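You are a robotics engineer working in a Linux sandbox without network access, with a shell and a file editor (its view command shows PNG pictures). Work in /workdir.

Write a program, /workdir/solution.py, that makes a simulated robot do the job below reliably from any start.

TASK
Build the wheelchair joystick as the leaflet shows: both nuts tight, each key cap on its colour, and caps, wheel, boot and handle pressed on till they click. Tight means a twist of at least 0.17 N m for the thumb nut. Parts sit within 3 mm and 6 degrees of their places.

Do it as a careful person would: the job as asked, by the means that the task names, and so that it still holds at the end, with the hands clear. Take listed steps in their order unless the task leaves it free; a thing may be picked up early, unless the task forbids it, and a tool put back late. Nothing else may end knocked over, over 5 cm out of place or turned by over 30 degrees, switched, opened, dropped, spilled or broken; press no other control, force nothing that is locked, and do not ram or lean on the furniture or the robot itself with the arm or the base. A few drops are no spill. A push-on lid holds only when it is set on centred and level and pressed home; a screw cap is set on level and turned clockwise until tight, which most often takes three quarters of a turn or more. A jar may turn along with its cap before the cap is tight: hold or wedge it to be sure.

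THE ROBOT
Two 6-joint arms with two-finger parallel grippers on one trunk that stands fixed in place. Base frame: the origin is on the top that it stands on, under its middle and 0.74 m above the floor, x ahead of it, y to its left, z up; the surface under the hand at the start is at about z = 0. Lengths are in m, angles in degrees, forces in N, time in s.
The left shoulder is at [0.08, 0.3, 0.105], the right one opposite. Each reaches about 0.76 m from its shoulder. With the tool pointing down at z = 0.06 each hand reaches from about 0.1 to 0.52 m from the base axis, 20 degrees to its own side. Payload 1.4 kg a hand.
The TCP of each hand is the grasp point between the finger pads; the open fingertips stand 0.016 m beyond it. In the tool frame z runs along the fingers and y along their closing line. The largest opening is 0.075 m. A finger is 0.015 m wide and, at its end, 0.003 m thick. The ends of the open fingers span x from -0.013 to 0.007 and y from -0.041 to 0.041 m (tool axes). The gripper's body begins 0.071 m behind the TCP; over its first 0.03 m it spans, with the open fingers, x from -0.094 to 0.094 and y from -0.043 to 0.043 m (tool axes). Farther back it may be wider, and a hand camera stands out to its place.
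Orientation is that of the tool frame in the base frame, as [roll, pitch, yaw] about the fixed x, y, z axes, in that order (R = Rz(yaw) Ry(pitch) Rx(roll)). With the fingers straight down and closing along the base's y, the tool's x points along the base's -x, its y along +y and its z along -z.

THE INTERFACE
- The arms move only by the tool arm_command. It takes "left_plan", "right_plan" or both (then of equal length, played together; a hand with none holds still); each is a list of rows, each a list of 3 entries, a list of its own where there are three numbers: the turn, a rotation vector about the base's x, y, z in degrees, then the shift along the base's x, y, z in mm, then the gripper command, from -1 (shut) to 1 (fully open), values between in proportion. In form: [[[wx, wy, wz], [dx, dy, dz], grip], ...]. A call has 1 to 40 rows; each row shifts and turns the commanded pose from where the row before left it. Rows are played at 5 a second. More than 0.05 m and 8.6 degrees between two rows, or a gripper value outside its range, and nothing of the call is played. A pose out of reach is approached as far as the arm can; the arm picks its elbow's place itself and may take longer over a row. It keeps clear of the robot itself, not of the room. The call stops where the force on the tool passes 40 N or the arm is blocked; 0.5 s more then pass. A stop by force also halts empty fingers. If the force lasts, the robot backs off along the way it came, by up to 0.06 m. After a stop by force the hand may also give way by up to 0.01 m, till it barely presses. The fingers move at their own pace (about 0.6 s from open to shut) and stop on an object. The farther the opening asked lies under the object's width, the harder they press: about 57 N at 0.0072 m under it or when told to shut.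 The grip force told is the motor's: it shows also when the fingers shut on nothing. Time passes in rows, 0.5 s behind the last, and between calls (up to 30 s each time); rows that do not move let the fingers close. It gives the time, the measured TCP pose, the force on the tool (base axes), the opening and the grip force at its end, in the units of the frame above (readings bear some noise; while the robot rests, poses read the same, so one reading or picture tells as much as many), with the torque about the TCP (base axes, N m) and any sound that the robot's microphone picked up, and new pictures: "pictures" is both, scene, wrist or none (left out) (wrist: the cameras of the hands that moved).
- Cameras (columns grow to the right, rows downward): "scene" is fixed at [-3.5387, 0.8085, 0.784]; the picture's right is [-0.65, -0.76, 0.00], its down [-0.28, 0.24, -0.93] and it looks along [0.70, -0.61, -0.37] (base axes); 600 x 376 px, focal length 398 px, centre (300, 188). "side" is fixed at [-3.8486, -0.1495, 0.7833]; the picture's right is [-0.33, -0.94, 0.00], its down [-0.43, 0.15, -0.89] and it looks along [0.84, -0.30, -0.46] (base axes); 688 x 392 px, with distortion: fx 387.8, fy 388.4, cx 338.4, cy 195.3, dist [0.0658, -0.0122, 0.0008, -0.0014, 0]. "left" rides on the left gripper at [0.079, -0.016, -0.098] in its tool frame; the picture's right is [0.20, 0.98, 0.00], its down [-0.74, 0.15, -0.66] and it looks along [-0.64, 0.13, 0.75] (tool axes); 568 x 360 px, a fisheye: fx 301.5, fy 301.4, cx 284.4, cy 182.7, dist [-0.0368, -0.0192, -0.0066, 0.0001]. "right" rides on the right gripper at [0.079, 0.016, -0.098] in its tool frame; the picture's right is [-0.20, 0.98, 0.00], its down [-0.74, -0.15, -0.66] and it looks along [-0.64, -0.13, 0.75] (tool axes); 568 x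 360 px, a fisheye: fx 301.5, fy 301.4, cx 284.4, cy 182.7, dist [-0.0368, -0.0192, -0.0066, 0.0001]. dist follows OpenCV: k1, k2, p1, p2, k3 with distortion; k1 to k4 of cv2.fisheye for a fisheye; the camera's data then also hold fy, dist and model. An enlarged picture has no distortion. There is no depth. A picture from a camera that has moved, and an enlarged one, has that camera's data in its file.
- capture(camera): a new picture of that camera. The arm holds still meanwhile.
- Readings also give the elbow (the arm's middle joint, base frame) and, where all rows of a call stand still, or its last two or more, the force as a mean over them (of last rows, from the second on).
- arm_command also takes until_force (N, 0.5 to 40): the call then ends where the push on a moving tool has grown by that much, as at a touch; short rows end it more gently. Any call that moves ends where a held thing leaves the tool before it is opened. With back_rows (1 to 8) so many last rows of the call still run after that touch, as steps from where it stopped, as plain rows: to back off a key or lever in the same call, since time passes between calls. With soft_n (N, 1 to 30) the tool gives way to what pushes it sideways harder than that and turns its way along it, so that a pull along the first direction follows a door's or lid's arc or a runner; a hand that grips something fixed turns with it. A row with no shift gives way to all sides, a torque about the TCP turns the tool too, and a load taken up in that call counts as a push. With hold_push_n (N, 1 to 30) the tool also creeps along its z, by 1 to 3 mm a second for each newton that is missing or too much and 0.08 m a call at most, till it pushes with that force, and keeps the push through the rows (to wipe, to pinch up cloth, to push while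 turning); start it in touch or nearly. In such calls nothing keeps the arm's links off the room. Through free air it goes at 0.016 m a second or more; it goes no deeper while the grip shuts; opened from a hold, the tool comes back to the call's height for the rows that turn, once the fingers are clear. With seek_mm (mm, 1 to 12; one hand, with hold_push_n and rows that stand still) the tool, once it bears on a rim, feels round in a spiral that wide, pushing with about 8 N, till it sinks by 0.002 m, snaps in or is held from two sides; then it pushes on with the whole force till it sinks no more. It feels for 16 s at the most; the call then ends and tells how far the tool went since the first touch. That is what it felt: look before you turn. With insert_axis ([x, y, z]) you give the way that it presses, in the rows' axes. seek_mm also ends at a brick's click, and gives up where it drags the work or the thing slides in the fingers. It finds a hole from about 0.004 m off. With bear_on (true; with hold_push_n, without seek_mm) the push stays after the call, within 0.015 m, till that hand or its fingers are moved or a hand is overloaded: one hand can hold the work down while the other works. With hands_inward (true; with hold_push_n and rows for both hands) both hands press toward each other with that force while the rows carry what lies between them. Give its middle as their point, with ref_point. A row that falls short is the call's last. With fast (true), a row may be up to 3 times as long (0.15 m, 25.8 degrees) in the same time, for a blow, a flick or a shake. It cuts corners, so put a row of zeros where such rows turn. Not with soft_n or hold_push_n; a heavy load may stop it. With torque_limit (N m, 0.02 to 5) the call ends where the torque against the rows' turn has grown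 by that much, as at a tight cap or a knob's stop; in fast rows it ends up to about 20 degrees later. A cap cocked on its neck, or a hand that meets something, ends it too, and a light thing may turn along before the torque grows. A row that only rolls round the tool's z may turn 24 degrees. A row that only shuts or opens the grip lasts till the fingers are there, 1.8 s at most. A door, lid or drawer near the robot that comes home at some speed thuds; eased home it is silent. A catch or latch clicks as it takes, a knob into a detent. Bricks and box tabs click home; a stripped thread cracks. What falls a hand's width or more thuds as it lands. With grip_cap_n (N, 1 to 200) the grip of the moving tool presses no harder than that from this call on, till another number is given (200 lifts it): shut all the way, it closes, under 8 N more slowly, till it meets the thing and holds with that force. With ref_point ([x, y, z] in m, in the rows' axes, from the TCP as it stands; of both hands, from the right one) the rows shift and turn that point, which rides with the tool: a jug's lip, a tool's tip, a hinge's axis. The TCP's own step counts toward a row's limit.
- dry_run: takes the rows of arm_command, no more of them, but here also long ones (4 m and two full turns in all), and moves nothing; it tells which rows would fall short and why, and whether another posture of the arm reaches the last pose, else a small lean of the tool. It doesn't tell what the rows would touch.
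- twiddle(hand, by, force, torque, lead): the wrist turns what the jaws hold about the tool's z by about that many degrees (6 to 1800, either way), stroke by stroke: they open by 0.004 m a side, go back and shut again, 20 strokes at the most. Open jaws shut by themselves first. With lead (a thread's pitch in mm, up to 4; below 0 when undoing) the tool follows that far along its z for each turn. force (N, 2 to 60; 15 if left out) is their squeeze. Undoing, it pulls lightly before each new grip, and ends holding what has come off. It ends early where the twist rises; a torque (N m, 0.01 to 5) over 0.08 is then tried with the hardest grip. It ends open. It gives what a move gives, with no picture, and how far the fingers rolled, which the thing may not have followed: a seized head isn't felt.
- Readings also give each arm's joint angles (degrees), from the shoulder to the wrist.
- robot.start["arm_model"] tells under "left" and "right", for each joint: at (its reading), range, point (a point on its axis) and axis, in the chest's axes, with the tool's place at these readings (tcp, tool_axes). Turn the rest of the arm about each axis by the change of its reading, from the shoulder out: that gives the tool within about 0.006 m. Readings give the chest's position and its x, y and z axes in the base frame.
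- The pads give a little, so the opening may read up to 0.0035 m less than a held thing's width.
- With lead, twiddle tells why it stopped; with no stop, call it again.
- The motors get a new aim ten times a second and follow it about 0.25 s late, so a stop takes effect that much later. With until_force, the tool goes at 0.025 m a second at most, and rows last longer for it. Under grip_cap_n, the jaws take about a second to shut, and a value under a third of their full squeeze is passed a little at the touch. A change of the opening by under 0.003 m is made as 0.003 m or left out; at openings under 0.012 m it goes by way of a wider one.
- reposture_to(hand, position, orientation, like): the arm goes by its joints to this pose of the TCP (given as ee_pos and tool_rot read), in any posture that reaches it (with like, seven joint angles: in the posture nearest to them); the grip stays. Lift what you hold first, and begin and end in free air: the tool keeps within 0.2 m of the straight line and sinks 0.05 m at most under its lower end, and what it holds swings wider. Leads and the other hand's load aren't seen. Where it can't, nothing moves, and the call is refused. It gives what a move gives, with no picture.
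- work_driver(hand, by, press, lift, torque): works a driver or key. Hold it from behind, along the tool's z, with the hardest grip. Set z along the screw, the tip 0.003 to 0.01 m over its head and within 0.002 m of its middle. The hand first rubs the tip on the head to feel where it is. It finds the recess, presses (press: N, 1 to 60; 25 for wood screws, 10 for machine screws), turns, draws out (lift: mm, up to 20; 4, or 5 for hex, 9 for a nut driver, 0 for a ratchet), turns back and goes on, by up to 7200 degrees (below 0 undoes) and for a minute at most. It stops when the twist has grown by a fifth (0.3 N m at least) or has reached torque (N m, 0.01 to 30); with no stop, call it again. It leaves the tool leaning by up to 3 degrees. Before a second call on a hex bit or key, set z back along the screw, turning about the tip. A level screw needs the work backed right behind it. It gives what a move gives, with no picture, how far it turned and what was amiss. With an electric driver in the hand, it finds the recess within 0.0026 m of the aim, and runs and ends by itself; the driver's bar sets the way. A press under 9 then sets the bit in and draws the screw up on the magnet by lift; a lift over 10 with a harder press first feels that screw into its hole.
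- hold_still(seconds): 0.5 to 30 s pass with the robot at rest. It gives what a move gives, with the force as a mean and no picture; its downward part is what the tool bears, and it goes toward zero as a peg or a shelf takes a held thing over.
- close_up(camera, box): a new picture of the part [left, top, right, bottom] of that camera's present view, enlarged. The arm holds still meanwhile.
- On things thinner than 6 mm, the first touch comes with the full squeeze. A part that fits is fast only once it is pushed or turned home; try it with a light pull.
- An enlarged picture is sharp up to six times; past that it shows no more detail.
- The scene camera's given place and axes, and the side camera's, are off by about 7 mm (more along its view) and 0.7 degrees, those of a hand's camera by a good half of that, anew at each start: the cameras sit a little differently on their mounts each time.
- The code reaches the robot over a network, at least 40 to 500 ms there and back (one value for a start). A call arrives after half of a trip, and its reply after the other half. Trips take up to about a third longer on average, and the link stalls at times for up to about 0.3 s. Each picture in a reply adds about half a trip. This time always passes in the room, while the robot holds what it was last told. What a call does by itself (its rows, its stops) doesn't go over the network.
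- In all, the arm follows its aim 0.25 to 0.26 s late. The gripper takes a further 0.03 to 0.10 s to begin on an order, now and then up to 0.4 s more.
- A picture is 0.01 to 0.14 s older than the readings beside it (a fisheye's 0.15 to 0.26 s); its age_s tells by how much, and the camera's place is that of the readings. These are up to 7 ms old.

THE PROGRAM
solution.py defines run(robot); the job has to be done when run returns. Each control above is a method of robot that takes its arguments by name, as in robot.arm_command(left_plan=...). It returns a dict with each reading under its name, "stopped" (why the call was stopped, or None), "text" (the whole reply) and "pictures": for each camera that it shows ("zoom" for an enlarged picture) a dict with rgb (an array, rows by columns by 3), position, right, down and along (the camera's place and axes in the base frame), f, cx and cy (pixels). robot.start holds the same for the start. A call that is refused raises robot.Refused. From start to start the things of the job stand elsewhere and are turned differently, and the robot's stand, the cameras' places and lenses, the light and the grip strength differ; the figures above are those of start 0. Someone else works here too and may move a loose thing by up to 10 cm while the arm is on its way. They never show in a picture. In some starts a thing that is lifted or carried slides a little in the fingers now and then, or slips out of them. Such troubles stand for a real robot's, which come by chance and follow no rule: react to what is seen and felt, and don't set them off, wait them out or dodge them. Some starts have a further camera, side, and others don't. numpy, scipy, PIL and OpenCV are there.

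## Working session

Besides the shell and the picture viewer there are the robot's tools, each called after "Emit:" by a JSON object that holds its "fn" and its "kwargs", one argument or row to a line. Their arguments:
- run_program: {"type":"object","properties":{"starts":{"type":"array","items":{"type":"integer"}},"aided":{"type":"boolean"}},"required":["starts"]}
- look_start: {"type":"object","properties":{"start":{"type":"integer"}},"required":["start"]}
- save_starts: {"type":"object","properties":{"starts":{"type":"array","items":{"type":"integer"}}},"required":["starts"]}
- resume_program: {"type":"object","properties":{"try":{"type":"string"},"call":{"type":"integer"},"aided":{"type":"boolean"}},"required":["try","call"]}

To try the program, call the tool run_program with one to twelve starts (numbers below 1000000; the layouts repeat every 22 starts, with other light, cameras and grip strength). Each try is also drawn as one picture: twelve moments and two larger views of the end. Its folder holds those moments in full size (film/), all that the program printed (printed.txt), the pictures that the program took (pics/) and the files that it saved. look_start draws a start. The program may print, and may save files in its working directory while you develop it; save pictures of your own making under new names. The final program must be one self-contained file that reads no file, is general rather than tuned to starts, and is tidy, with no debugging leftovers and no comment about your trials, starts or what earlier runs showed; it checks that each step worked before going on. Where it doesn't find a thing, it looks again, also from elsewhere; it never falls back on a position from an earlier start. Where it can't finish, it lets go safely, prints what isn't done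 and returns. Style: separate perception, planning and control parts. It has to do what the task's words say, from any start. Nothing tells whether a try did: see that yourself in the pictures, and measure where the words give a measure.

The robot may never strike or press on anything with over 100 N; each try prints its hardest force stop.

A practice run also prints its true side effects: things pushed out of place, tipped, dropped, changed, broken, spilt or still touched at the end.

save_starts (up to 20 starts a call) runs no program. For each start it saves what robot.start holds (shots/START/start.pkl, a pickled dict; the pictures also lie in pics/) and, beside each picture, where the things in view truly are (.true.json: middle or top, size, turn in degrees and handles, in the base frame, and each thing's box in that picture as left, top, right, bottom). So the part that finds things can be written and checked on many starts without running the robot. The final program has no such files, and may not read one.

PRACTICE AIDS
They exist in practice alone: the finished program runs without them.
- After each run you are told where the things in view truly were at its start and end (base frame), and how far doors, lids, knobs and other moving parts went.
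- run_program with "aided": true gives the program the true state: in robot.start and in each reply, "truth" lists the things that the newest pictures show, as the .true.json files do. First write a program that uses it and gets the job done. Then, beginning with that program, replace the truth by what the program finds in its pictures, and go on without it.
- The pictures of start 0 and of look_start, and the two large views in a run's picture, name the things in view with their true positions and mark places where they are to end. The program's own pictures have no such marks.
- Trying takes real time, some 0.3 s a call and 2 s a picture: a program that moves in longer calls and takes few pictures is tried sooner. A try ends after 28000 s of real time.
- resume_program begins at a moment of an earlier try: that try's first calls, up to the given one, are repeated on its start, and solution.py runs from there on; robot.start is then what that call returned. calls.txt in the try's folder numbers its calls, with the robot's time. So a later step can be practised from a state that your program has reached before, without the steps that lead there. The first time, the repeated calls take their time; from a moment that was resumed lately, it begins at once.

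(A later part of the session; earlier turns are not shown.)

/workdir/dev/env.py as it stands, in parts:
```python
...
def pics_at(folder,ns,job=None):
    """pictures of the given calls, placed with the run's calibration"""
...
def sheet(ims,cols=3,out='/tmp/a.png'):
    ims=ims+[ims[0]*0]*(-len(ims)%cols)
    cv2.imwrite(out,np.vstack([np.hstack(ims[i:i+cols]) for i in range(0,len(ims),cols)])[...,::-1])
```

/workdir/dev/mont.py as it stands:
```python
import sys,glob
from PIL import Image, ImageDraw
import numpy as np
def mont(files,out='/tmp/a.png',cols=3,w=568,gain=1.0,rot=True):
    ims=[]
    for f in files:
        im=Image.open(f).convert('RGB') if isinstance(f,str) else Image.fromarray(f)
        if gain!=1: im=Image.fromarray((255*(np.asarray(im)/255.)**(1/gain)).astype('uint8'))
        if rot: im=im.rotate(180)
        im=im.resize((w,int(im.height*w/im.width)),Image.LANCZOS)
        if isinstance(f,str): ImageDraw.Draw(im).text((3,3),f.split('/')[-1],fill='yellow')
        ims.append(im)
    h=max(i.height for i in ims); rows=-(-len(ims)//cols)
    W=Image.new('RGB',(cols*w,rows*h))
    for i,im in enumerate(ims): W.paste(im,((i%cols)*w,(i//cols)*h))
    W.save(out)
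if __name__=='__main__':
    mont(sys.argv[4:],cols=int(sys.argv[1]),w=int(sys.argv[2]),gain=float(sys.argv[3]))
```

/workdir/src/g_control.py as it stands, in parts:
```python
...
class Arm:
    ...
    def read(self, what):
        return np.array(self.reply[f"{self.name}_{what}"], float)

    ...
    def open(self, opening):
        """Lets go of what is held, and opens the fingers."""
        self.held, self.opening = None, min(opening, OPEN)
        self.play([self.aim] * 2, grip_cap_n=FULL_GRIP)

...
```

Emit:
{"fn": "run_program", "kwargs": {
  "starts": [57,68,54,47],
  "aided": true
}}

```text
start 57: the program ran to its end; ended at 1586 s after 775 calls; force stops 0; side effects: none; picture: runs/052_start57/film.png
truly, at the start (base frame, m): joystick case middle [0.184, 0.01, 0.028], turned 1.0 degrees; stick unit middle [0.281, -0.1, 0.043], turned -95.0 degrees; circuit board middle [0.377, -0.008, 0.01], turned 17.0 degrees; joystick cover middle [0.262, 0.163, 0.01], turned 49.0 degrees; thumb nut middle [0.322, -0.237, 0.007], turned -3.0 degrees; thumb nut middle [0.436, -0.314, 0.007], turned -4.0 degrees; key cap middle [0.225, -0.148, 0.006], turned 70.0 degrees; key cap middle [0.239, -0.285, 0.006], turned 163.0 degrees; speed wheel middle [0.389, -0.099, 0.008], turned 124.0 degrees; rubber boot middle [0.363, -0.163, 0.013], turned 15.0 degrees; stick handle middle [0.256, -0.198, 0.014], turned 80.0 degrees; calculator middle [0.64, 0.4, 0.01], turned -98.0 degrees; joystick leaflet middle [0.589, -0.028, 0.133], turned -84.0 degrees; ruler middle [0.66, -0.47, 0.002], turned -82.0 degrees
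truly, at the end (base frame, m): joystick case middle [0.184, 0.01, 0.028], turned 1.0 degrees; stick unit middle [0.283, -0.094, 0.043], turned -137.0 degrees; circuit board middle [0.377, -0.008, 0.01], turned 17.0 degrees; joystick cover middle [0.262, 0.163, 0.01], turned 49.0 degrees; thumb nut middle [0.338, -0.245, 0.007], turned -13.0 degrees; thumb nut middle [0.375, -0.431, 0.01], turned -51.0 degrees; key cap middle [0.136, -0.078, 0.006], turned 158.0 degrees; key cap middle [0.242, -0.538, 0.006], turned -58.0 degrees; key cap middle [0.316, -0.463, 0.006], turned 134.0 degrees; speed wheel middle [0.361, -0.325, 0.008], turned -176.0 degrees; rubber boot middle [0.363, -0.163, 0.013], turned 15.0 degrees; stick handle middle [0.256, -0.198, 0.014], turned 80.0 degrees; target ball middle [0.233, 0.792, 0.035], turned -90.0 degrees
['speed wheel', ('after drop', 180, 'speed wheel'), ('held', 0, 179)]
['green cap', ('after drop', 180, 'green cap'), 'en as the upturned green cap from close by', ' seen as the lying green cap from close by', ('held', 2, 0)]
['thumb nut', ('after drop', 90, 'thumb nut'), ' seen as the lying thumb nut from close by', ('held', 1, 1)]
['stick unit', ('after drop', 0, 'stick unit'), ('held', 0, 0)]
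['yellow cap', ('after drop', 180, 'yellow cap'), 'n as the upturned yellow cap from close by', 'it is seen as the yellow cap from close by', 'n as the upturned yellow cap from close by', 'it is seen as the yellow cap from close by', 'n as the upturned yellow cap from close by', 'seen as the lying yellow cap from close by', ('held', 6, 1)]

start 68: the program ran to its end; ended at 1385 s after 624 calls; force stops 0; side effects: none; picture: runs/052_start68/film.png
truly, at the start (base frame, m): joystick case middle [0.193, -0.2, 0.028], turned 72.0 degrees; stick unit middle [0.239, 0.143, 0.043], turned 21.0 degrees; circuit board middle [0.058, -0.117, 0.01], turned -137.0 degrees; joystick cover middle [0.25, -0.04, 0.01], turned -44.0 degrees; thumb nut middle [0.398, -0.272, 0.007], turned -173.0 degrees; thumb nut middle [0.315, -0.457, 0.007], turned -131.0 degrees; key cap middle [0.557, -0.36, 0.006], turned -164.0 degrees; key cap middle [0.409, -0.172, 0.006], turned 176.0 degrees; key cap middle [0.365, -0.144, 0.006], turned 96.0 degrees; speed wheel middle [0.316, -0.342, 0.008], turned -131.0 degrees; rubber boot middle [0.32, -0.256, 0.013], turned -92.0 degrees; stick handle middle [0.52, -0.294, 0.014], turned -152.0 degrees; calculator middle [0.24, 0.382, 0.01], turned -53.0 degrees; joystick leaflet middle [0.533, -0.003, 0.133], turned -45.0 degrees
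truly, at the end (base frame, m): joystick case middle [0.193, -0.2, 0.028], turned 72.0 degrees; stick unit middle [0.421, -0.269, 0.043], turned -175.0 degrees; circuit board middle [0.058, -0.117, 0.01], turned -137.0 degrees; joystick cover middle [0.25, -0.04, 0.01], turned -44.0 degrees; thumb nut middle [0.341, -0.454, 0.007], turned 148.0 degrees; thumb nut middle [0.39, -0.378, 0.007], turned 106.0 degrees; key cap middle [0.557, -0.36, 0.006], turned -164.0 degrees; key cap middle [0.353, -0.172, 0.006], turned -97.0 degrees; key cap middle [0.271, -0.532, 0.006], turned 177.0 degrees; speed wheel middle [0.378, -0.354, 0.008], turned -73.0 degrees; rubber boot middle [0.32, -0.256, 0.013], turned -92.0 degrees; stick handle middle [0.52, -0.294, 0.014], turned -152.0 degrees; calculator middle [0.24, 0.382, 0.01], turned -53.0 degrees
['speed wheel', ('after drop', 90, 'speed wheel'), 'een as the lying speed wheel from close by', ('held', 1, 0)]
['green cap', ('after drop', 180, 'green cap'), 'en as the upturned green cap from close by', ' seen as the lying green cap from close by', ('held', 2, 1)]
['thumb nut', ('after drop', 0, 'thumb nut'), ('held', 0, 1)]
['stick unit', ('after drop', 0, 'stick unit'), ('held', 0, 1)]
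['yellow cap', ('after drop', 0, 'yellow cap'), ('held', 0, 1)]

start 54: the program ran to its end; ended at 1335 s after 672 calls; force stops 0; side effects: none; picture: runs/052_start54/film.png
truly, at the start (base frame, m): joystick case middle [0.24, -0.334, 0.028], turned -36.0 degrees; stick unit middle [0.357, -0.137, 0.043], turned 131.0 degrees; joystick cover middle [0.205, 0.057, 0.01], turned 76.0 degrees; thumb nut middle [0.624, -0.34, 0.007], turned 21.0 degrees; key cap middle [0.529, -0.383, 0.006], turned -25.0 degrees; key cap middle [0.451, -0.206, 0.006], turned 37.0 degrees; speed wheel middle [0.309, -0.249, 0.008], turned -71.0 degrees; rubber boot middle [0.271, -0.529, 0.013], turned 2.0 degrees; stick handle middle [0.388, -0.276, 0.014], turned 29.0 degrees; calculator middle [0.24, 0.311, 0.01], turned -53.0 degrees; joystick leaflet middle [0.548, -0.058, 0.133], turned -49.0 degrees
truly, at the end (base frame, m): joystick case middle [0.24, -0.334, 0.028], turned -36.0 degrees; stick unit middle [0.355, -0.152, 0.043], turned -34.0 degrees; circuit board middle [0.082, -0.066, 0.01], turned -38.0 degrees; joystick cover middle [0.205, 0.057, 0.01], turned 76.0 degrees; thumb nut middle [0.624, -0.34, 0.007], turned 21.0 degrees; thumb nut middle [0.328, -0.461, 0.007], turned 67.0 degrees; key cap middle [0.529, -0.383, 0.006], turned -25.0 degrees; key cap middle [0.189, -0.521, 0.006], turned 43.0 degrees; key cap middle [0.316, -0.214, 0.006], turned -177.0 degrees; speed wheel middle [0.274, -0.102, 0.008], turned 78.0 degrees; rubber boot middle [0.271, -0.529, 0.013], turned 2.0 degrees; stick handle middle [0.388, -0.276, 0.014], turned 29.0 degrees; calculator middle [0.24, 0.311, 0.01], turned -53.0 degrees
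['speed wheel', ('after drop', 0, 'speed wheel'), ('held', 0, 0)]
['green cap', ('after drop', 90, 'green cap'), ' seen as the lying green cap from close by', ('held', 1, 0)]
['thumb nut', ('after drop', 90, 'thumb nut'), ' seen as the lying thumb nut from close by', ('held', 1, 1)]
['stick unit', ('after drop', 90, 'lying stick unit'), 'the lying stick unit is not where it was', ('held', 1, 0)]
['yellow cap', ('after drop', 90, 'yellow cap'), 'seen as the lying yellow cap from close by', ('held', 1, 0)]

start 47: the program ran to its end; ended at 1068 s after 545 calls; force stops 0; side effects: none; picture: runs/052_start47/film.png
truly, at the start (base frame, m): joystick case middle [0.171, -0.207, 0.028], turned -89.0 degrees; stick unit middle [0.354, -0.334, 0.043], turned -40.0 degrees; circuit board middle [0.28, -0.164, 0.01], turned 127.0 degrees; joystick cover middle [0.37, 0.092, 0.01], turned -101.0 degrees; thumb nut middle [0.312, -0.075, 0.007], turned -149.0 degrees; thumb nut middle [0.377, -0.391, 0.007], turned -2.0 degrees; key cap middle [0.379, -0.24, 0.006], turned 95.0 degrees; key cap middle [0.256, -0.259, 0.006], turned -75.0 degrees; speed wheel middle [0.355, -0.134, 0.008], turned 124.0 degrees; rubber boot middle [0.391, -0.072, 0.013], turned -137.0 degrees; joystick leaflet middle [0.563, -0.101, 0.133], turned -90.0 degrees; calculator middle [0.64, 0.3, 0.01], turned -98.0 degrees; ruler middle [0.66, -0.57, 0.002], turned -82.0 degrees; target ball middle [0.233, 0.692, 0.035], turned -90.0 degrees
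truly, at the end (base frame, m): joystick case middle [0.171, -0.207, 0.028], turned -89.0 degrees; stick unit middle [0.356, -0.347, 0.043], turned 171.0 degrees; circuit board middle [0.28, -0.164, 0.01], turned 127.0 degrees; joystick cover middle [0.37, 0.092, 0.01], turned -101.0 degrees; thumb nut middle [0.172, -0.005, 0.01], turned -145.0 degrees; thumb nut middle [0.257, -0.527, 0.007], turned -33.0 degrees; key cap middle [0.379, -0.24, 0.006], turned 95.0 degrees; key cap middle [0.248, -0.065, 0.006], turned -162.0 degrees; key cap middle [0.168, -0.58, 0.006], turned -149.0 degrees; speed wheel middle [0.311, -0.463, 0.008], turned 55.0 degrees; rubber boot middle [0.391, -0.072, 0.013], turned -137.0 degrees; stick handle middle [0.124, -0.461, 0.014], turned -95.0 degrees; target ball middle [0.233, 0.692, 0.035], turned -90.0 degrees; target ball middle [0.157, 0.736, 0.035], turned -90.0 degrees; target ball middle [0.233, 0.78, 0.035], turned -90.0 degrees; ball holder middle [0.195, 0.78, 0.006], turned -90.0 degrees
['speed wheel', ('after drop', 0, 'speed wheel'), ('held', 0, 0)]
['green cap', ('after drop', 88, 'green cap'), ' seen as the lying green cap from close by', ('held', 1, 0)]
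['thumb nut', ('after drop', 90, 'thumb nut'), ' seen as the lying thumb nut from close by', ('held', 1, 0)]
['stick unit', ('after drop', 90, 'lying stick unit'), ('held', 0, 0)]
['yellow cap', ('after drop', 0, 'yellow cap'), ('held', 0, 1)]
```

```bash
cd /workdir && for s in 57 68 54 47; do echo == $s; grep -E "way up|RESULT" runs/052_start$s/log.txt | cut -c1-200; done; ls runs/052_start57/state*
```

```text
== 57
[176]    way up 43.065 [('speed wheel', -2, 43, 0.71), ('upturned speed wheel', -1, 34, 0.66), ('lying speed wheel', -25, -31, 0.35), ('lying speed wheel', 168, -34, 0.34)]
[191]    way up 38.661 [('speed wheel', -7, 39, 0.69), ('upturned speed wheel', -6, 21, 0.6), ('lying speed wheel', -11, -24, 0.38), ('lying speed wheel', 169, -25, 0.38)]
[191] RESULT ['speed wheel', ('after drop', 180, 'speed wheel'), ('held', 0, 179)]
[229]    way up 1.935 [('upturned green cap', -15, 14, 0.59), ('lying green cap', 148, 2, 0.52), ('green cap', -15, 2, 0.52), ('lying green cap', 151, 1, 0.51)]
[252]    way up 33.343 [('upturned green cap', -25, 33, 0.75), ('green cap', -21, 15, 0.67), ('lying green cap', -175, -4, 0.46), ('lying green cap', 3, -5, 0.45)]
[292]    way up -23.799 [('lying green cap', 26, 48, 0.96), ('lying green cap', 25, 46, 0.94), ('lying green cap', 23, 46, 0.93), ('lying green cap', 24, 45, 0.94)]
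[315]    way up 41.911 [('lying green cap', 26, 42, 0.93), ('lying green cap', 25, 42, 0.93), ('lying green cap', 24, 42, 0.93), ('lying green cap', -155, 35, 0.84)]
[352]    way up 52.755 [('green cap', -9, 53, 1.0), ('upturned green cap', -12, 26, 0.67), ('lying green cap', 139, 21, 0.7), ('lying green cap', 149, 19, 0.67)]
[368]    way up 50.380 [('green cap', -123, 50, 0.98), ('lying green cap', 129, 23, 0.72), ('upturned green cap', -126, 22, 0.64), ('lying green cap', 138, 21, 0.7)]
[368] RESULT ['green cap', ('after drop', 180, 'green cap'), 'en as the upturned green cap from close by', ' seen as the lying green cap from close by', ('held', 2, 0)]
[372]    way up 81.591 [('thumb nut', -3, 82, 0.94), ('upturned thumb nut', -2, 58, 0.89), ('lying thumb nut', -22, 9, 0.56), ('lying thumb nut', -164, 7, 0.55)]
[405]    way up -31.547 [('lying thumb nut', -51, 61, 0.93), ('lying thumb nut', -51, 61, 0.93), ('lying thumb nut', -54, 58, 0.91), ('lying thumb nut', -50, 55, 0.89)]
[447] RESULT ['thumb nut', ('after drop', 90, 'thumb nut'), ' seen as the lying thumb nut from close by', ('held', 1, 1)]
[484]    way up 188.692 [('stick unit', 74, 189, 0.88), ('lying stick unit', 70, -119, 0.23), ('lying stick unit', 57, -126, 0.21), ('lying stick unit', 10, -190, 0.12)]
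[502]    way up 164.406 [('stick unit', 44, 164, 0.83), ('lying stick unit', 39, -144, 0.17), ('lying stick unit', 33, -146, 0.17), ('lying stick unit', 15, -168, 0.09)]
[502] RESULT ['stick unit', ('after drop', 0, 'stick unit'), ('held', 0, 0)]
[540]    way up 32.380 [('upturned yellow cap', -11, 50, 0.82), ('yellow cap', -10, 32, 0.81), ('lying yellow cap', -170, 21, 0.69), ('lying yellow cap', -165, 10, 0.6)]
[563]    way up 0.675 [('yellow cap', -14, 41, 0.99), ('lying yellow cap', -12, 3, 0.53), ('lying yellow cap', 148, 3, 0.53), ('lying yellow cap', -168, 1, 0.51)]
[586]    way up 35.502 [('upturned yellow cap', -12, 51, 0.83), ('yellow cap', -12, 36, 0.84), ('lying yellow cap', -175, 30, 0.78), ('lying yellow cap', -180, 19, 0.67)]
[609]    way up 1.304 [('yellow cap', -10, 40, 0.98), ('lying yellow cap', -170, 4, 0.54), ('lying yellow cap', 148, 3, 0.53), ('upturned yellow cap', 0, 1, 0.51)]
[632]    way up 32.634 [('upturned yellow cap', -10, 52, 0.84), ('yellow cap', -10, 33, 0.81), ('lying yellow cap', -170, 25, 0.73), ('lying yellow cap', -175, 19, 0.68)]
[655]    way up 56.669 [('upturned yellow cap', -10, 57, 0.91), ('yellow cap', -5, 41, 0.99), ('lying yellow cap', -10, 4, 0.54), ('lying yellow cap', 150, 3, 0.53)]
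[693]    way up -16.819 [('lying yellow cap', 5, 44, 0.85), ('lying yellow cap', 5, 44, 0.85), ('lying yellow cap', 4, 43, 0.85), ('lying yellow cap', -174, 38, 0.86)]
[716]    way up 48.553 [('lying yellow cap', 7, 50, 1.0), ('lying yellow cap', 6, 49, 0.98), ('lying yellow cap', 5, 48, 0.98), ('lying yellow cap', -173, 38, 0.88)]
[754]    way up 50.253 [('yellow cap', 17, 50, 0.97), ('upturned yellow cap', 20, 24, 0.65), ('lying yellow cap', 117, 19, 0.67), ('lying yellow cap', 108, 19, 0.67)]
[772]    way up 50.328 [('yellow cap', -142, 50, 0.98), ('upturned yellow cap', -144, 23, 0.65), ('lying yellow cap', 117, 23, 0.72), ('lying yellow cap', 123, 20, 0.69)]
[772] RESULT ['yellow cap', ('after drop', 180, 'yellow cap'), 'n as the upturned yellow cap from close by', 'it is seen as the yellow cap from close by', 'n as the upturned yellow cap from close by',
== 68
[168]    way up -41.052 [('lying speed wheel', -24, 50, 0.74), ('lying speed wheel', -25, 49, 0.74), ('lying speed wheel', -25, 48, 0.74), ('lying speed wheel', 156, 37, 0.68)]
[191]    way up 61.883 [('lying speed wheel', -25, 64, 0.82), ('lying speed wheel', -25, 62, 0.81), ('lying speed wheel', -25, 62, 0.81), ('lying speed wheel', 156, 53, 0.76)]
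[208]    way up 42.609 [('lying speed wheel', 18, 44, 0.72), ('lying speed wheel', 18, 43, 0.71), ('lying speed wheel', 18, 42, 0.71), ('lying speed wheel', -162, 24, 0.62)]
[212]    way up 31.197 [('lying speed wheel', 17, 31, 0.71), ('lying speed wheel', 17, 31, 0.71), ('lying speed wheel', 17, 31, 0.71), ('lying speed wheel', -72, 6, 0.54)]
[249]    way up 58.293 [('speed wheel', -4, 58, 0.78), ('upturned speed wheel', -5, 22, 0.61), ('lying speed wheel', -11, -28, 0.36), ('lying speed wheel', -35, -28, 0.36)]
[265]    way up 79.433 [('speed wheel', -15, 79, 0.9), ('upturned speed wheel', -15, 46, 0.72), ('lying speed wheel', 151, -25, 0.38), ('lying speed wheel', 147, -26, 0.38)]
[265] RESULT ['speed wheel', ('after drop', 90, 'speed wheel'), 'een as the lying speed wheel from close by', ('held', 1, 0)]
[302]    way up 1.140 [('upturned green cap', -4, 24, 0.65), ('green cap', -3, 1, 0.51), ('lying green cap', 133, 1, 0.51), ('lying green cap', 121, 0, 0.5)]
[325]    way up 37.732 [('upturned green cap', -2, 38, 0.77), ('green cap', 5, 15, 0.69), ('lying green cap', -164, -5, 0.45), ('lying green cap', -5, -5, 0.45)]
[364]    way up -12.957 [('lying green cap', -22, 42, 0.79), ('lying green cap', -21, 38, 0.76), ('lying green cap', -24, 38, 0.76), ('lying green cap', 158, 34, 0.82)]
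[387]    way up 38.037 [('lying green cap', -23, 38, 0.97), ('lying green cap', -21, 38, 0.97), ('lying green cap', -24, 37, 0.95), ('lying green cap', -28, 28, 0.79)]
[424]    way up 51.343 [('green cap', 5, 51, 0.99), ('upturned green cap', 3, 23, 0.65), ('lying green cap', 121, 19, 0.68), ('lying green cap', 109, 18, 0.67)]
[439]    way up 49.123 [('green cap', -143, 49, 0.97), ('upturned green cap', -145, 21, 0.64), ('lying green cap', 106, 19, 0.67), ('lying green cap', 113, 17, 0.66)]
[439] RESULT ['green cap', ('after drop', 180, 'green cap'), 'en as the upturned green cap from close by', ' seen as the lying green cap from close by', ('held', 2, 1)]
[494] RESULT ['thumb nut', ('after drop', 0, 'thumb nut'), ('held', 0, 1)]
[554]    way up 170.692 [('stick unit', 4, 171, 0.85), ('lying stick unit', 86, -109, 0.26), ('lying stick unit', 62, -147, 0.16), ('lying stick unit', 125, -160, 0.17)]
[569]    way up 196.786 [('stick unit', 4, 197, 0.9), ('lying stick unit', -11, -107, 0.26), ('lying stick unit', -4, -129, 0.21), ('lying stick unit', -61, -183, 0.13)]
[569] RESULT ['stick unit', ('after drop', 0, 'stick unit'), ('held', 0, 1)]
[606]    way up 48.330 [('yellow cap', -15, 48, 0.96), ('upturned yellow cap', -18, 22, 0.64), ('lying yellow cap', 179, 18, 0.67), ('lying yellow cap', -166, 17, 0.66)]
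[621]    way up 49.676 [('yellow cap', -66, 50, 0.97), ('upturned yellow cap', -63, 24, 0.65), ('lying yellow cap', -161, 18, 0.67), ('lying yellow cap', -175, 18, 0.67)]
[621] RESULT ['yellow cap', ('after drop', 0, 'yellow cap'), ('held', 0, 1)]
== 54
[153]    way up 87.049 [('speed wheel', 4, 87, 0.91), ('upturned speed wheel', 0, 31, 0.64), ('lying speed wheel', -15, -37, 0.25), ('lying speed wheel', 52, -38, 0.31)]
[168]    way up 96.404 [('speed wheel', 45, 96, 0.96), ('upturned speed wheel', 41, 53, 0.75), ('lying speed wheel', 25, -27, 0.36), ('lying speed wheel', -143, -29, 0.36)]
[168] RESULT ['speed wheel', ('after drop', 0, 'speed wheel'), ('held', 0, 0)]
[199]    way up -5.898 [('lying green cap', -128, 7, 0.66), ('lying green cap', 135, 2, 0.54), ('lying green cap', 53, 1, 0.52), ('lying green cap', -45, 1, 0.52)]
[216]    way up 42.060 [('lying green cap', -130, 43, 0.89), ('lying green cap', -130, 42, 0.88), ('lying green cap', -130, 42, 0.88), ('lying green cap', -131, 42, 0.88)]
[230]    way up 43.526 [('lying green cap', 143, 45, 0.92), ('lying green cap', 145, 44, 0.91), ('lying green cap', 146, 44, 0.91), ('lying green cap', 144, 44, 0.91)]
[234]    way up 39.764 [('lying green cap', 145, 40, 1.0), ('lying green cap', 144, 40, 1.0), ('lying green cap', 145, 40, 1.0), ('lying green cap', -35, 30, 0.86)]
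[267]    way up 48.625 [('green cap', -9, 49, 0.96), ('upturned green cap', -12, 20, 0.63), ('lying green cap', 156, 15, 0.64), ('lying green cap', 167, 14, 0.63)]
[282]    way up 47.932 [('green cap', -102, 48, 0.95), ('upturned green cap', -104, 20, 0.63), ('lying green cap', 162, 15, 0.64), ('lying green cap', 168, 14, 0.63)]
[282] RESULT ['green cap', ('after drop', 90, 'green cap'), ' seen as the lying green cap from close by', ('held', 1, 0)]
[313]    way up -55.586 [('lying thumb nut', 151, 26, 0.69), ('lying thumb nut', 152, 26, 0.69), ('lying thumb nut', 151, 26, 0.69), ('lying thumb nut', 151, 26, 0.69)]
[330]    way up 69.395 [('lying thumb nut', 152, 69, 0.91), ('lying thumb nut', 152, 69, 0.91), ('lying thumb nut', 151, 69, 0.91), ('lying thumb nut', -28, 41, 0.76)]
[344]    way up 79.411 [('lying thumb nut', -140, 79, 0.98), ('lying thumb nut', -140, 79, 0.98), ('lying thumb nut', -140, 79, 0.98), ('lying thumb nut', 40, 54, 0.84)]
[348]    way up 47.390 [('lying thumb nut', -140, 47, 0.96), ('lying thumb nut', -140, 47, 0.96), ('lying thumb nut', -140, 47, 0.96), ('lying thumb nut', 40, 3, 0.53)]
[380]    way up 82.327 [('thumb nut', -4, 82, 0.94), ('upturned thumb nut', -7, 43, 0.79), ('lying thumb nut', 127, -2, 0.49), ('lying thumb nut', 120, -2, 0.49)]
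[395]    way up 87.405 [('thumb nut', -29, 87, 0.97), ('upturned thumb nut', -32, 17, 0.61), ('lying thumb nut', 113, 4, 0.52), ('lying thumb nut', -31, 2, 0.52)]
[395] RESULT ['thumb nut', ('after drop', 90, 'thumb nut'), ' seen as the lying thumb nut from close by', ('held', 1, 1)]
[471]    way up -4.748 [('lying stick unit', -41, 0, 0.0), ('lying stick unit', -21, 0, 0.0), ('lying stick unit', 139, 0, 0.0), ('lying stick unit', 159, 0, 0.0)]
[488]    way up 123.187 [('lying stick unit', -120, 123, 0.71), ('lying stick unit', -41, 0, 0.0), ('lying stick unit', -21, 0, 0.0), ('lying stick unit', 139, 0, 0.0)]
[503]    way up 121.083 [('lying stick unit', 148, 121, 0.7), ('lying stick unit', 147, 87, 0.65), ('lying stick unit', -132, 0, 0.0), ('lying stick unit', -112, 0, 0.0)]
[507]    way up 79.631 [('lying stick unit', 149, 80, 0.67), ('lying stick unit', -112, 0, 0.0), ('lying stick unit', 49, 0, 0.0), ('lying stick unit', 68, 0, 0.0)]
[538]    way up 170.654 [('stick unit', -32, 171, 0.85), ('lying stick unit', 50, -159, 0.16), ('lying stick unit', 61, -175, 0.12), ('lying stick unit', 31, -212, 0.05)]
[554]    way up 172.301 [('stick unit', 58, 172, 0.86), ('lying stick unit', 45, -141, 0.19), ('lying stick unit', 52, -159, 0.15), ('lying stick unit', -5, -205, 0.08)]
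[554] RESULT ['stick unit', ('after drop', 90, 'lying stick unit'), 'the lying stick unit is not where it was', ('held', 1, 0)]
[586]    way up -10.191 [('lying yellow cap', 59, 53, 1.0), ('lying yellow cap', 60, 53, 1.0), ('lying yellow cap', 57, 53, 1.0), ('lying yellow cap', 62, 53, 1.0)]
[603]    way up 54.153 [('lying yellow cap', 60, 54, 1.0), ('lying yellow cap', 59, 54, 1.0), ('lying yellow cap', 59, 54, 1.0), ('lying yellow cap', -120, 27, 0.68)]
[617]    way up 53.814 [('lying yellow cap', -176, 54, 1.0), ('lying yellow cap', -175, 54, 1.0), ('lying yellow cap', -177, 53, 0.99), ('lying yellow cap', 4, 25, 0.67)]
[621]    way up 40.187 [('lying yellow cap', -176, 40, 1.0), ('lying yellow cap', -176, 40, 1.0), ('lying yellow cap', -176, 40, 1.0), ('lying yellow cap', -170, 32, 0.89)]
[654]    way up 50.070 [('yellow cap', -8, 50, 0.97), ('upturned yellow cap', -11, 22, 0.64), ('lying yellow cap', 122, 19, 0.68), ('lying yellow cap', 111, 14, 0.63)]
[669]    way up 48.864 [('yellow cap', -148, 49, 0.96), ('upturned yellow cap', -151, 23, 0.65), ('lying yellow cap', 118, 18, 0.67), ('lying yellow cap', 108, 15, 0.64)]
[669] RESULT ['yellow cap', ('after drop', 90, 'yellow cap'), 'seen as the lying yellow cap from close by', ('held', 1, 0)]
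== 47
[173]    way up 73.894 [('speed wheel', 4, 74, 0.86), ('upturned speed wheel', 9, 20, 0.6), ('lying speed wheel', -24, -23, 0.39), ('lying speed wheel', -45, -30, 0.35)]
[189]    way up 72.950 [('speed wheel', -32, 73, 0.87), ('upturned speed wheel', -35, 18, 0.58), ('lying speed wheel', 130, -20, 0.4), ('lying speed wheel', -32, -22, 0.39)]
[189] RESULT ['speed wheel', ('after drop', 0, 'speed wheel'), ('held', 0, 0)]
[226]    way up -23.773 [('lying green cap', 29, 46, 0.92), ('lying green cap', 29, 45, 0.91), ('lying green cap', 30, 45, 0.92), ('lying green cap', 31, 44, 0.92)]
[249]    way up 39.125 [('lying green cap', 30, 39, 0.97), ('lying green cap', 30, 39, 0.99), ('lying green cap', 31, 39, 0.99), ('lying green cap', -151, 28, 0.82)]
[287]    way up 52.272 [('green cap', 13, 52, 0.99), ('upturned green cap', 11, 26, 0.67), ('lying green cap', 112, 17, 0.66), ('lying green cap', 103, 17, 0.66)]
[302]    way up 51.219 [('green cap', -158, 51, 0.99), ('upturned green cap', -157, 25, 0.66), ('lying green cap', 102, 23, 0.71), ('lying green cap', 93, 18, 0.67)]
[302] RESULT ['green cap', ('after drop', 88, 'green cap'), ' seen as the lying green cap from close by', ('held', 1, 0)]
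[340]    way up -29.957 [('lying thumb nut', 36, 63, 0.95), ('lying thumb nut', 35, 63, 0.95), ('lying thumb nut', 35, 63, 0.95), ('lying thumb nut', -159, -8, 0.44)]
[378] RESULT ['thumb nut', ('after drop', 90, 'thumb nut'), ' seen as the lying thumb nut from close by', ('held', 1, 0)]
[416]    way up 159.062 [('lying stick unit', 172, 159, 0.74), ('lying stick unit', 172, 159, 0.74), ('lying stick unit', 172, 159, 0.74), ('lying stick unit', -107, 0, 0.0)]
[430]    way up 159.511 [('lying stick unit', 112, 160, 0.74), ('lying stick unit', 111, 109, 0.66), ('lying stick unit', -148, 0, 0.0), ('lying stick unit', 121, -169, 0.22)]
[434]    way up 108.746 [('lying stick unit', 113, 109, 0.73), ('lying stick unit', 113, 109, 0.73), ('lying stick unit', 113, 109, 0.73), ('lying stick unit', -148, 0, 0.0)]
[471]    way up 224.012 [('stick unit', 82, 224, 0.89), ('lying stick unit', -8, -139, 0.2), ('lying stick unit', -15, -157, 0.16), ('lying stick unit', -36, -182, 0.07)]
[486]    way up 229.297 [('stick unit', -8, 229, 0.91), ('lying stick unit', -11, -137, 0.19), ('lying stick unit', -18, -152, 0.15), ('lying stick unit', -80, -207, 0.08)]
[486] RESULT ['stick unit', ('after drop', 90, 'lying stick unit'), ('held', 0, 0)]
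[523]    way up 49.826 [('yellow cap', -12, 50, 0.97), ('upturned yellow cap', -8, 26, 0.66), ('lying yellow cap', -105, 20, 0.68), ('lying yellow cap', -95, 18, 0.67)]
[542]    way up 52.612 [('yellow cap', -37, 53, 1.0), ('upturned yellow cap', -36, 27, 0.67), ('lying yellow cap', -138, 20, 0.68), ('lying yellow cap', -144, 19, 0.68)]
[542] RESULT ['yellow cap', ('after drop', 0, 'yellow cap'), ('held', 0, 1)]
runs/052_start57/state_139.pkl
runs/052_start57/state_153.pkl
runs/052_start57/state_206.pkl
runs/052_start57/state_382.pkl
runs/052_start57/state_461.pkl
runs/052_start57/state_517.pkl
```

```bash
cd /workdir && cat > /tmp/t23.py <<'EOF'
exec(open('/workdir/dev/env.py').read())
ims=[]
for F,ns in (('052_start57',[176,191,540,563,655]),('052_start68',[168,191,249]),('052_start54',[153,471])):
    P=pics_at('/workdir/runs/'+F,ns)
    ims+=[cv2.resize((255*(P[n].rgb/255.)**(1/1.4)).astype('uint8'),(380,380)) for n in ns]
sheet(ims,5)
EOF
python3 /tmp/t23.py; grep -E "^\[(45[0-9]|46[0-9]|47[0-2])\]" runs/052_start54/log.txt | grep -vE "reply|dry" | cut -c1-200
```

```text
[467]    candidate stick unit [ 355. -105.    0.] 0.904 0.200 259.342 -0.212
[467]    candidate stick unit [  75. -365.    0.] 0.260 0.169 78.911 -1.447
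[467]    candidate stick unit [  65. -225.    0.] 0.257 0.202 47.786 0.974
[467]    candidate lying stick unit [ 335. -135.    0.] 0.639 0.691 885.624 -1.804
[467]    candidate lying stick unit [365. -80.   0.] 0.611 0.404 428.585 -0.563
[467] FOUND lying stick unit [ 332.54 -140.87   -1.13] -120.713
[468] TAKE lying stick unit [ 332.54 -140.87   -1.13] right 180 0 54.000
[471]    way up -4.748 [('lying stick unit', -41, 0, 0.0), ('lying stick unit', -21, 0, 0.0), ('lying stick unit', 139, 0, 0.0), ('lying stick unit', 159, 0, 0.0)]
[471]    look lying stick unit [ 0.06 -0.03  4.08  1.28  0.16  1.02] 0.492 0.426 149.581 z -0.102
[471] SETBACK the lying stick unit is not where it was
```

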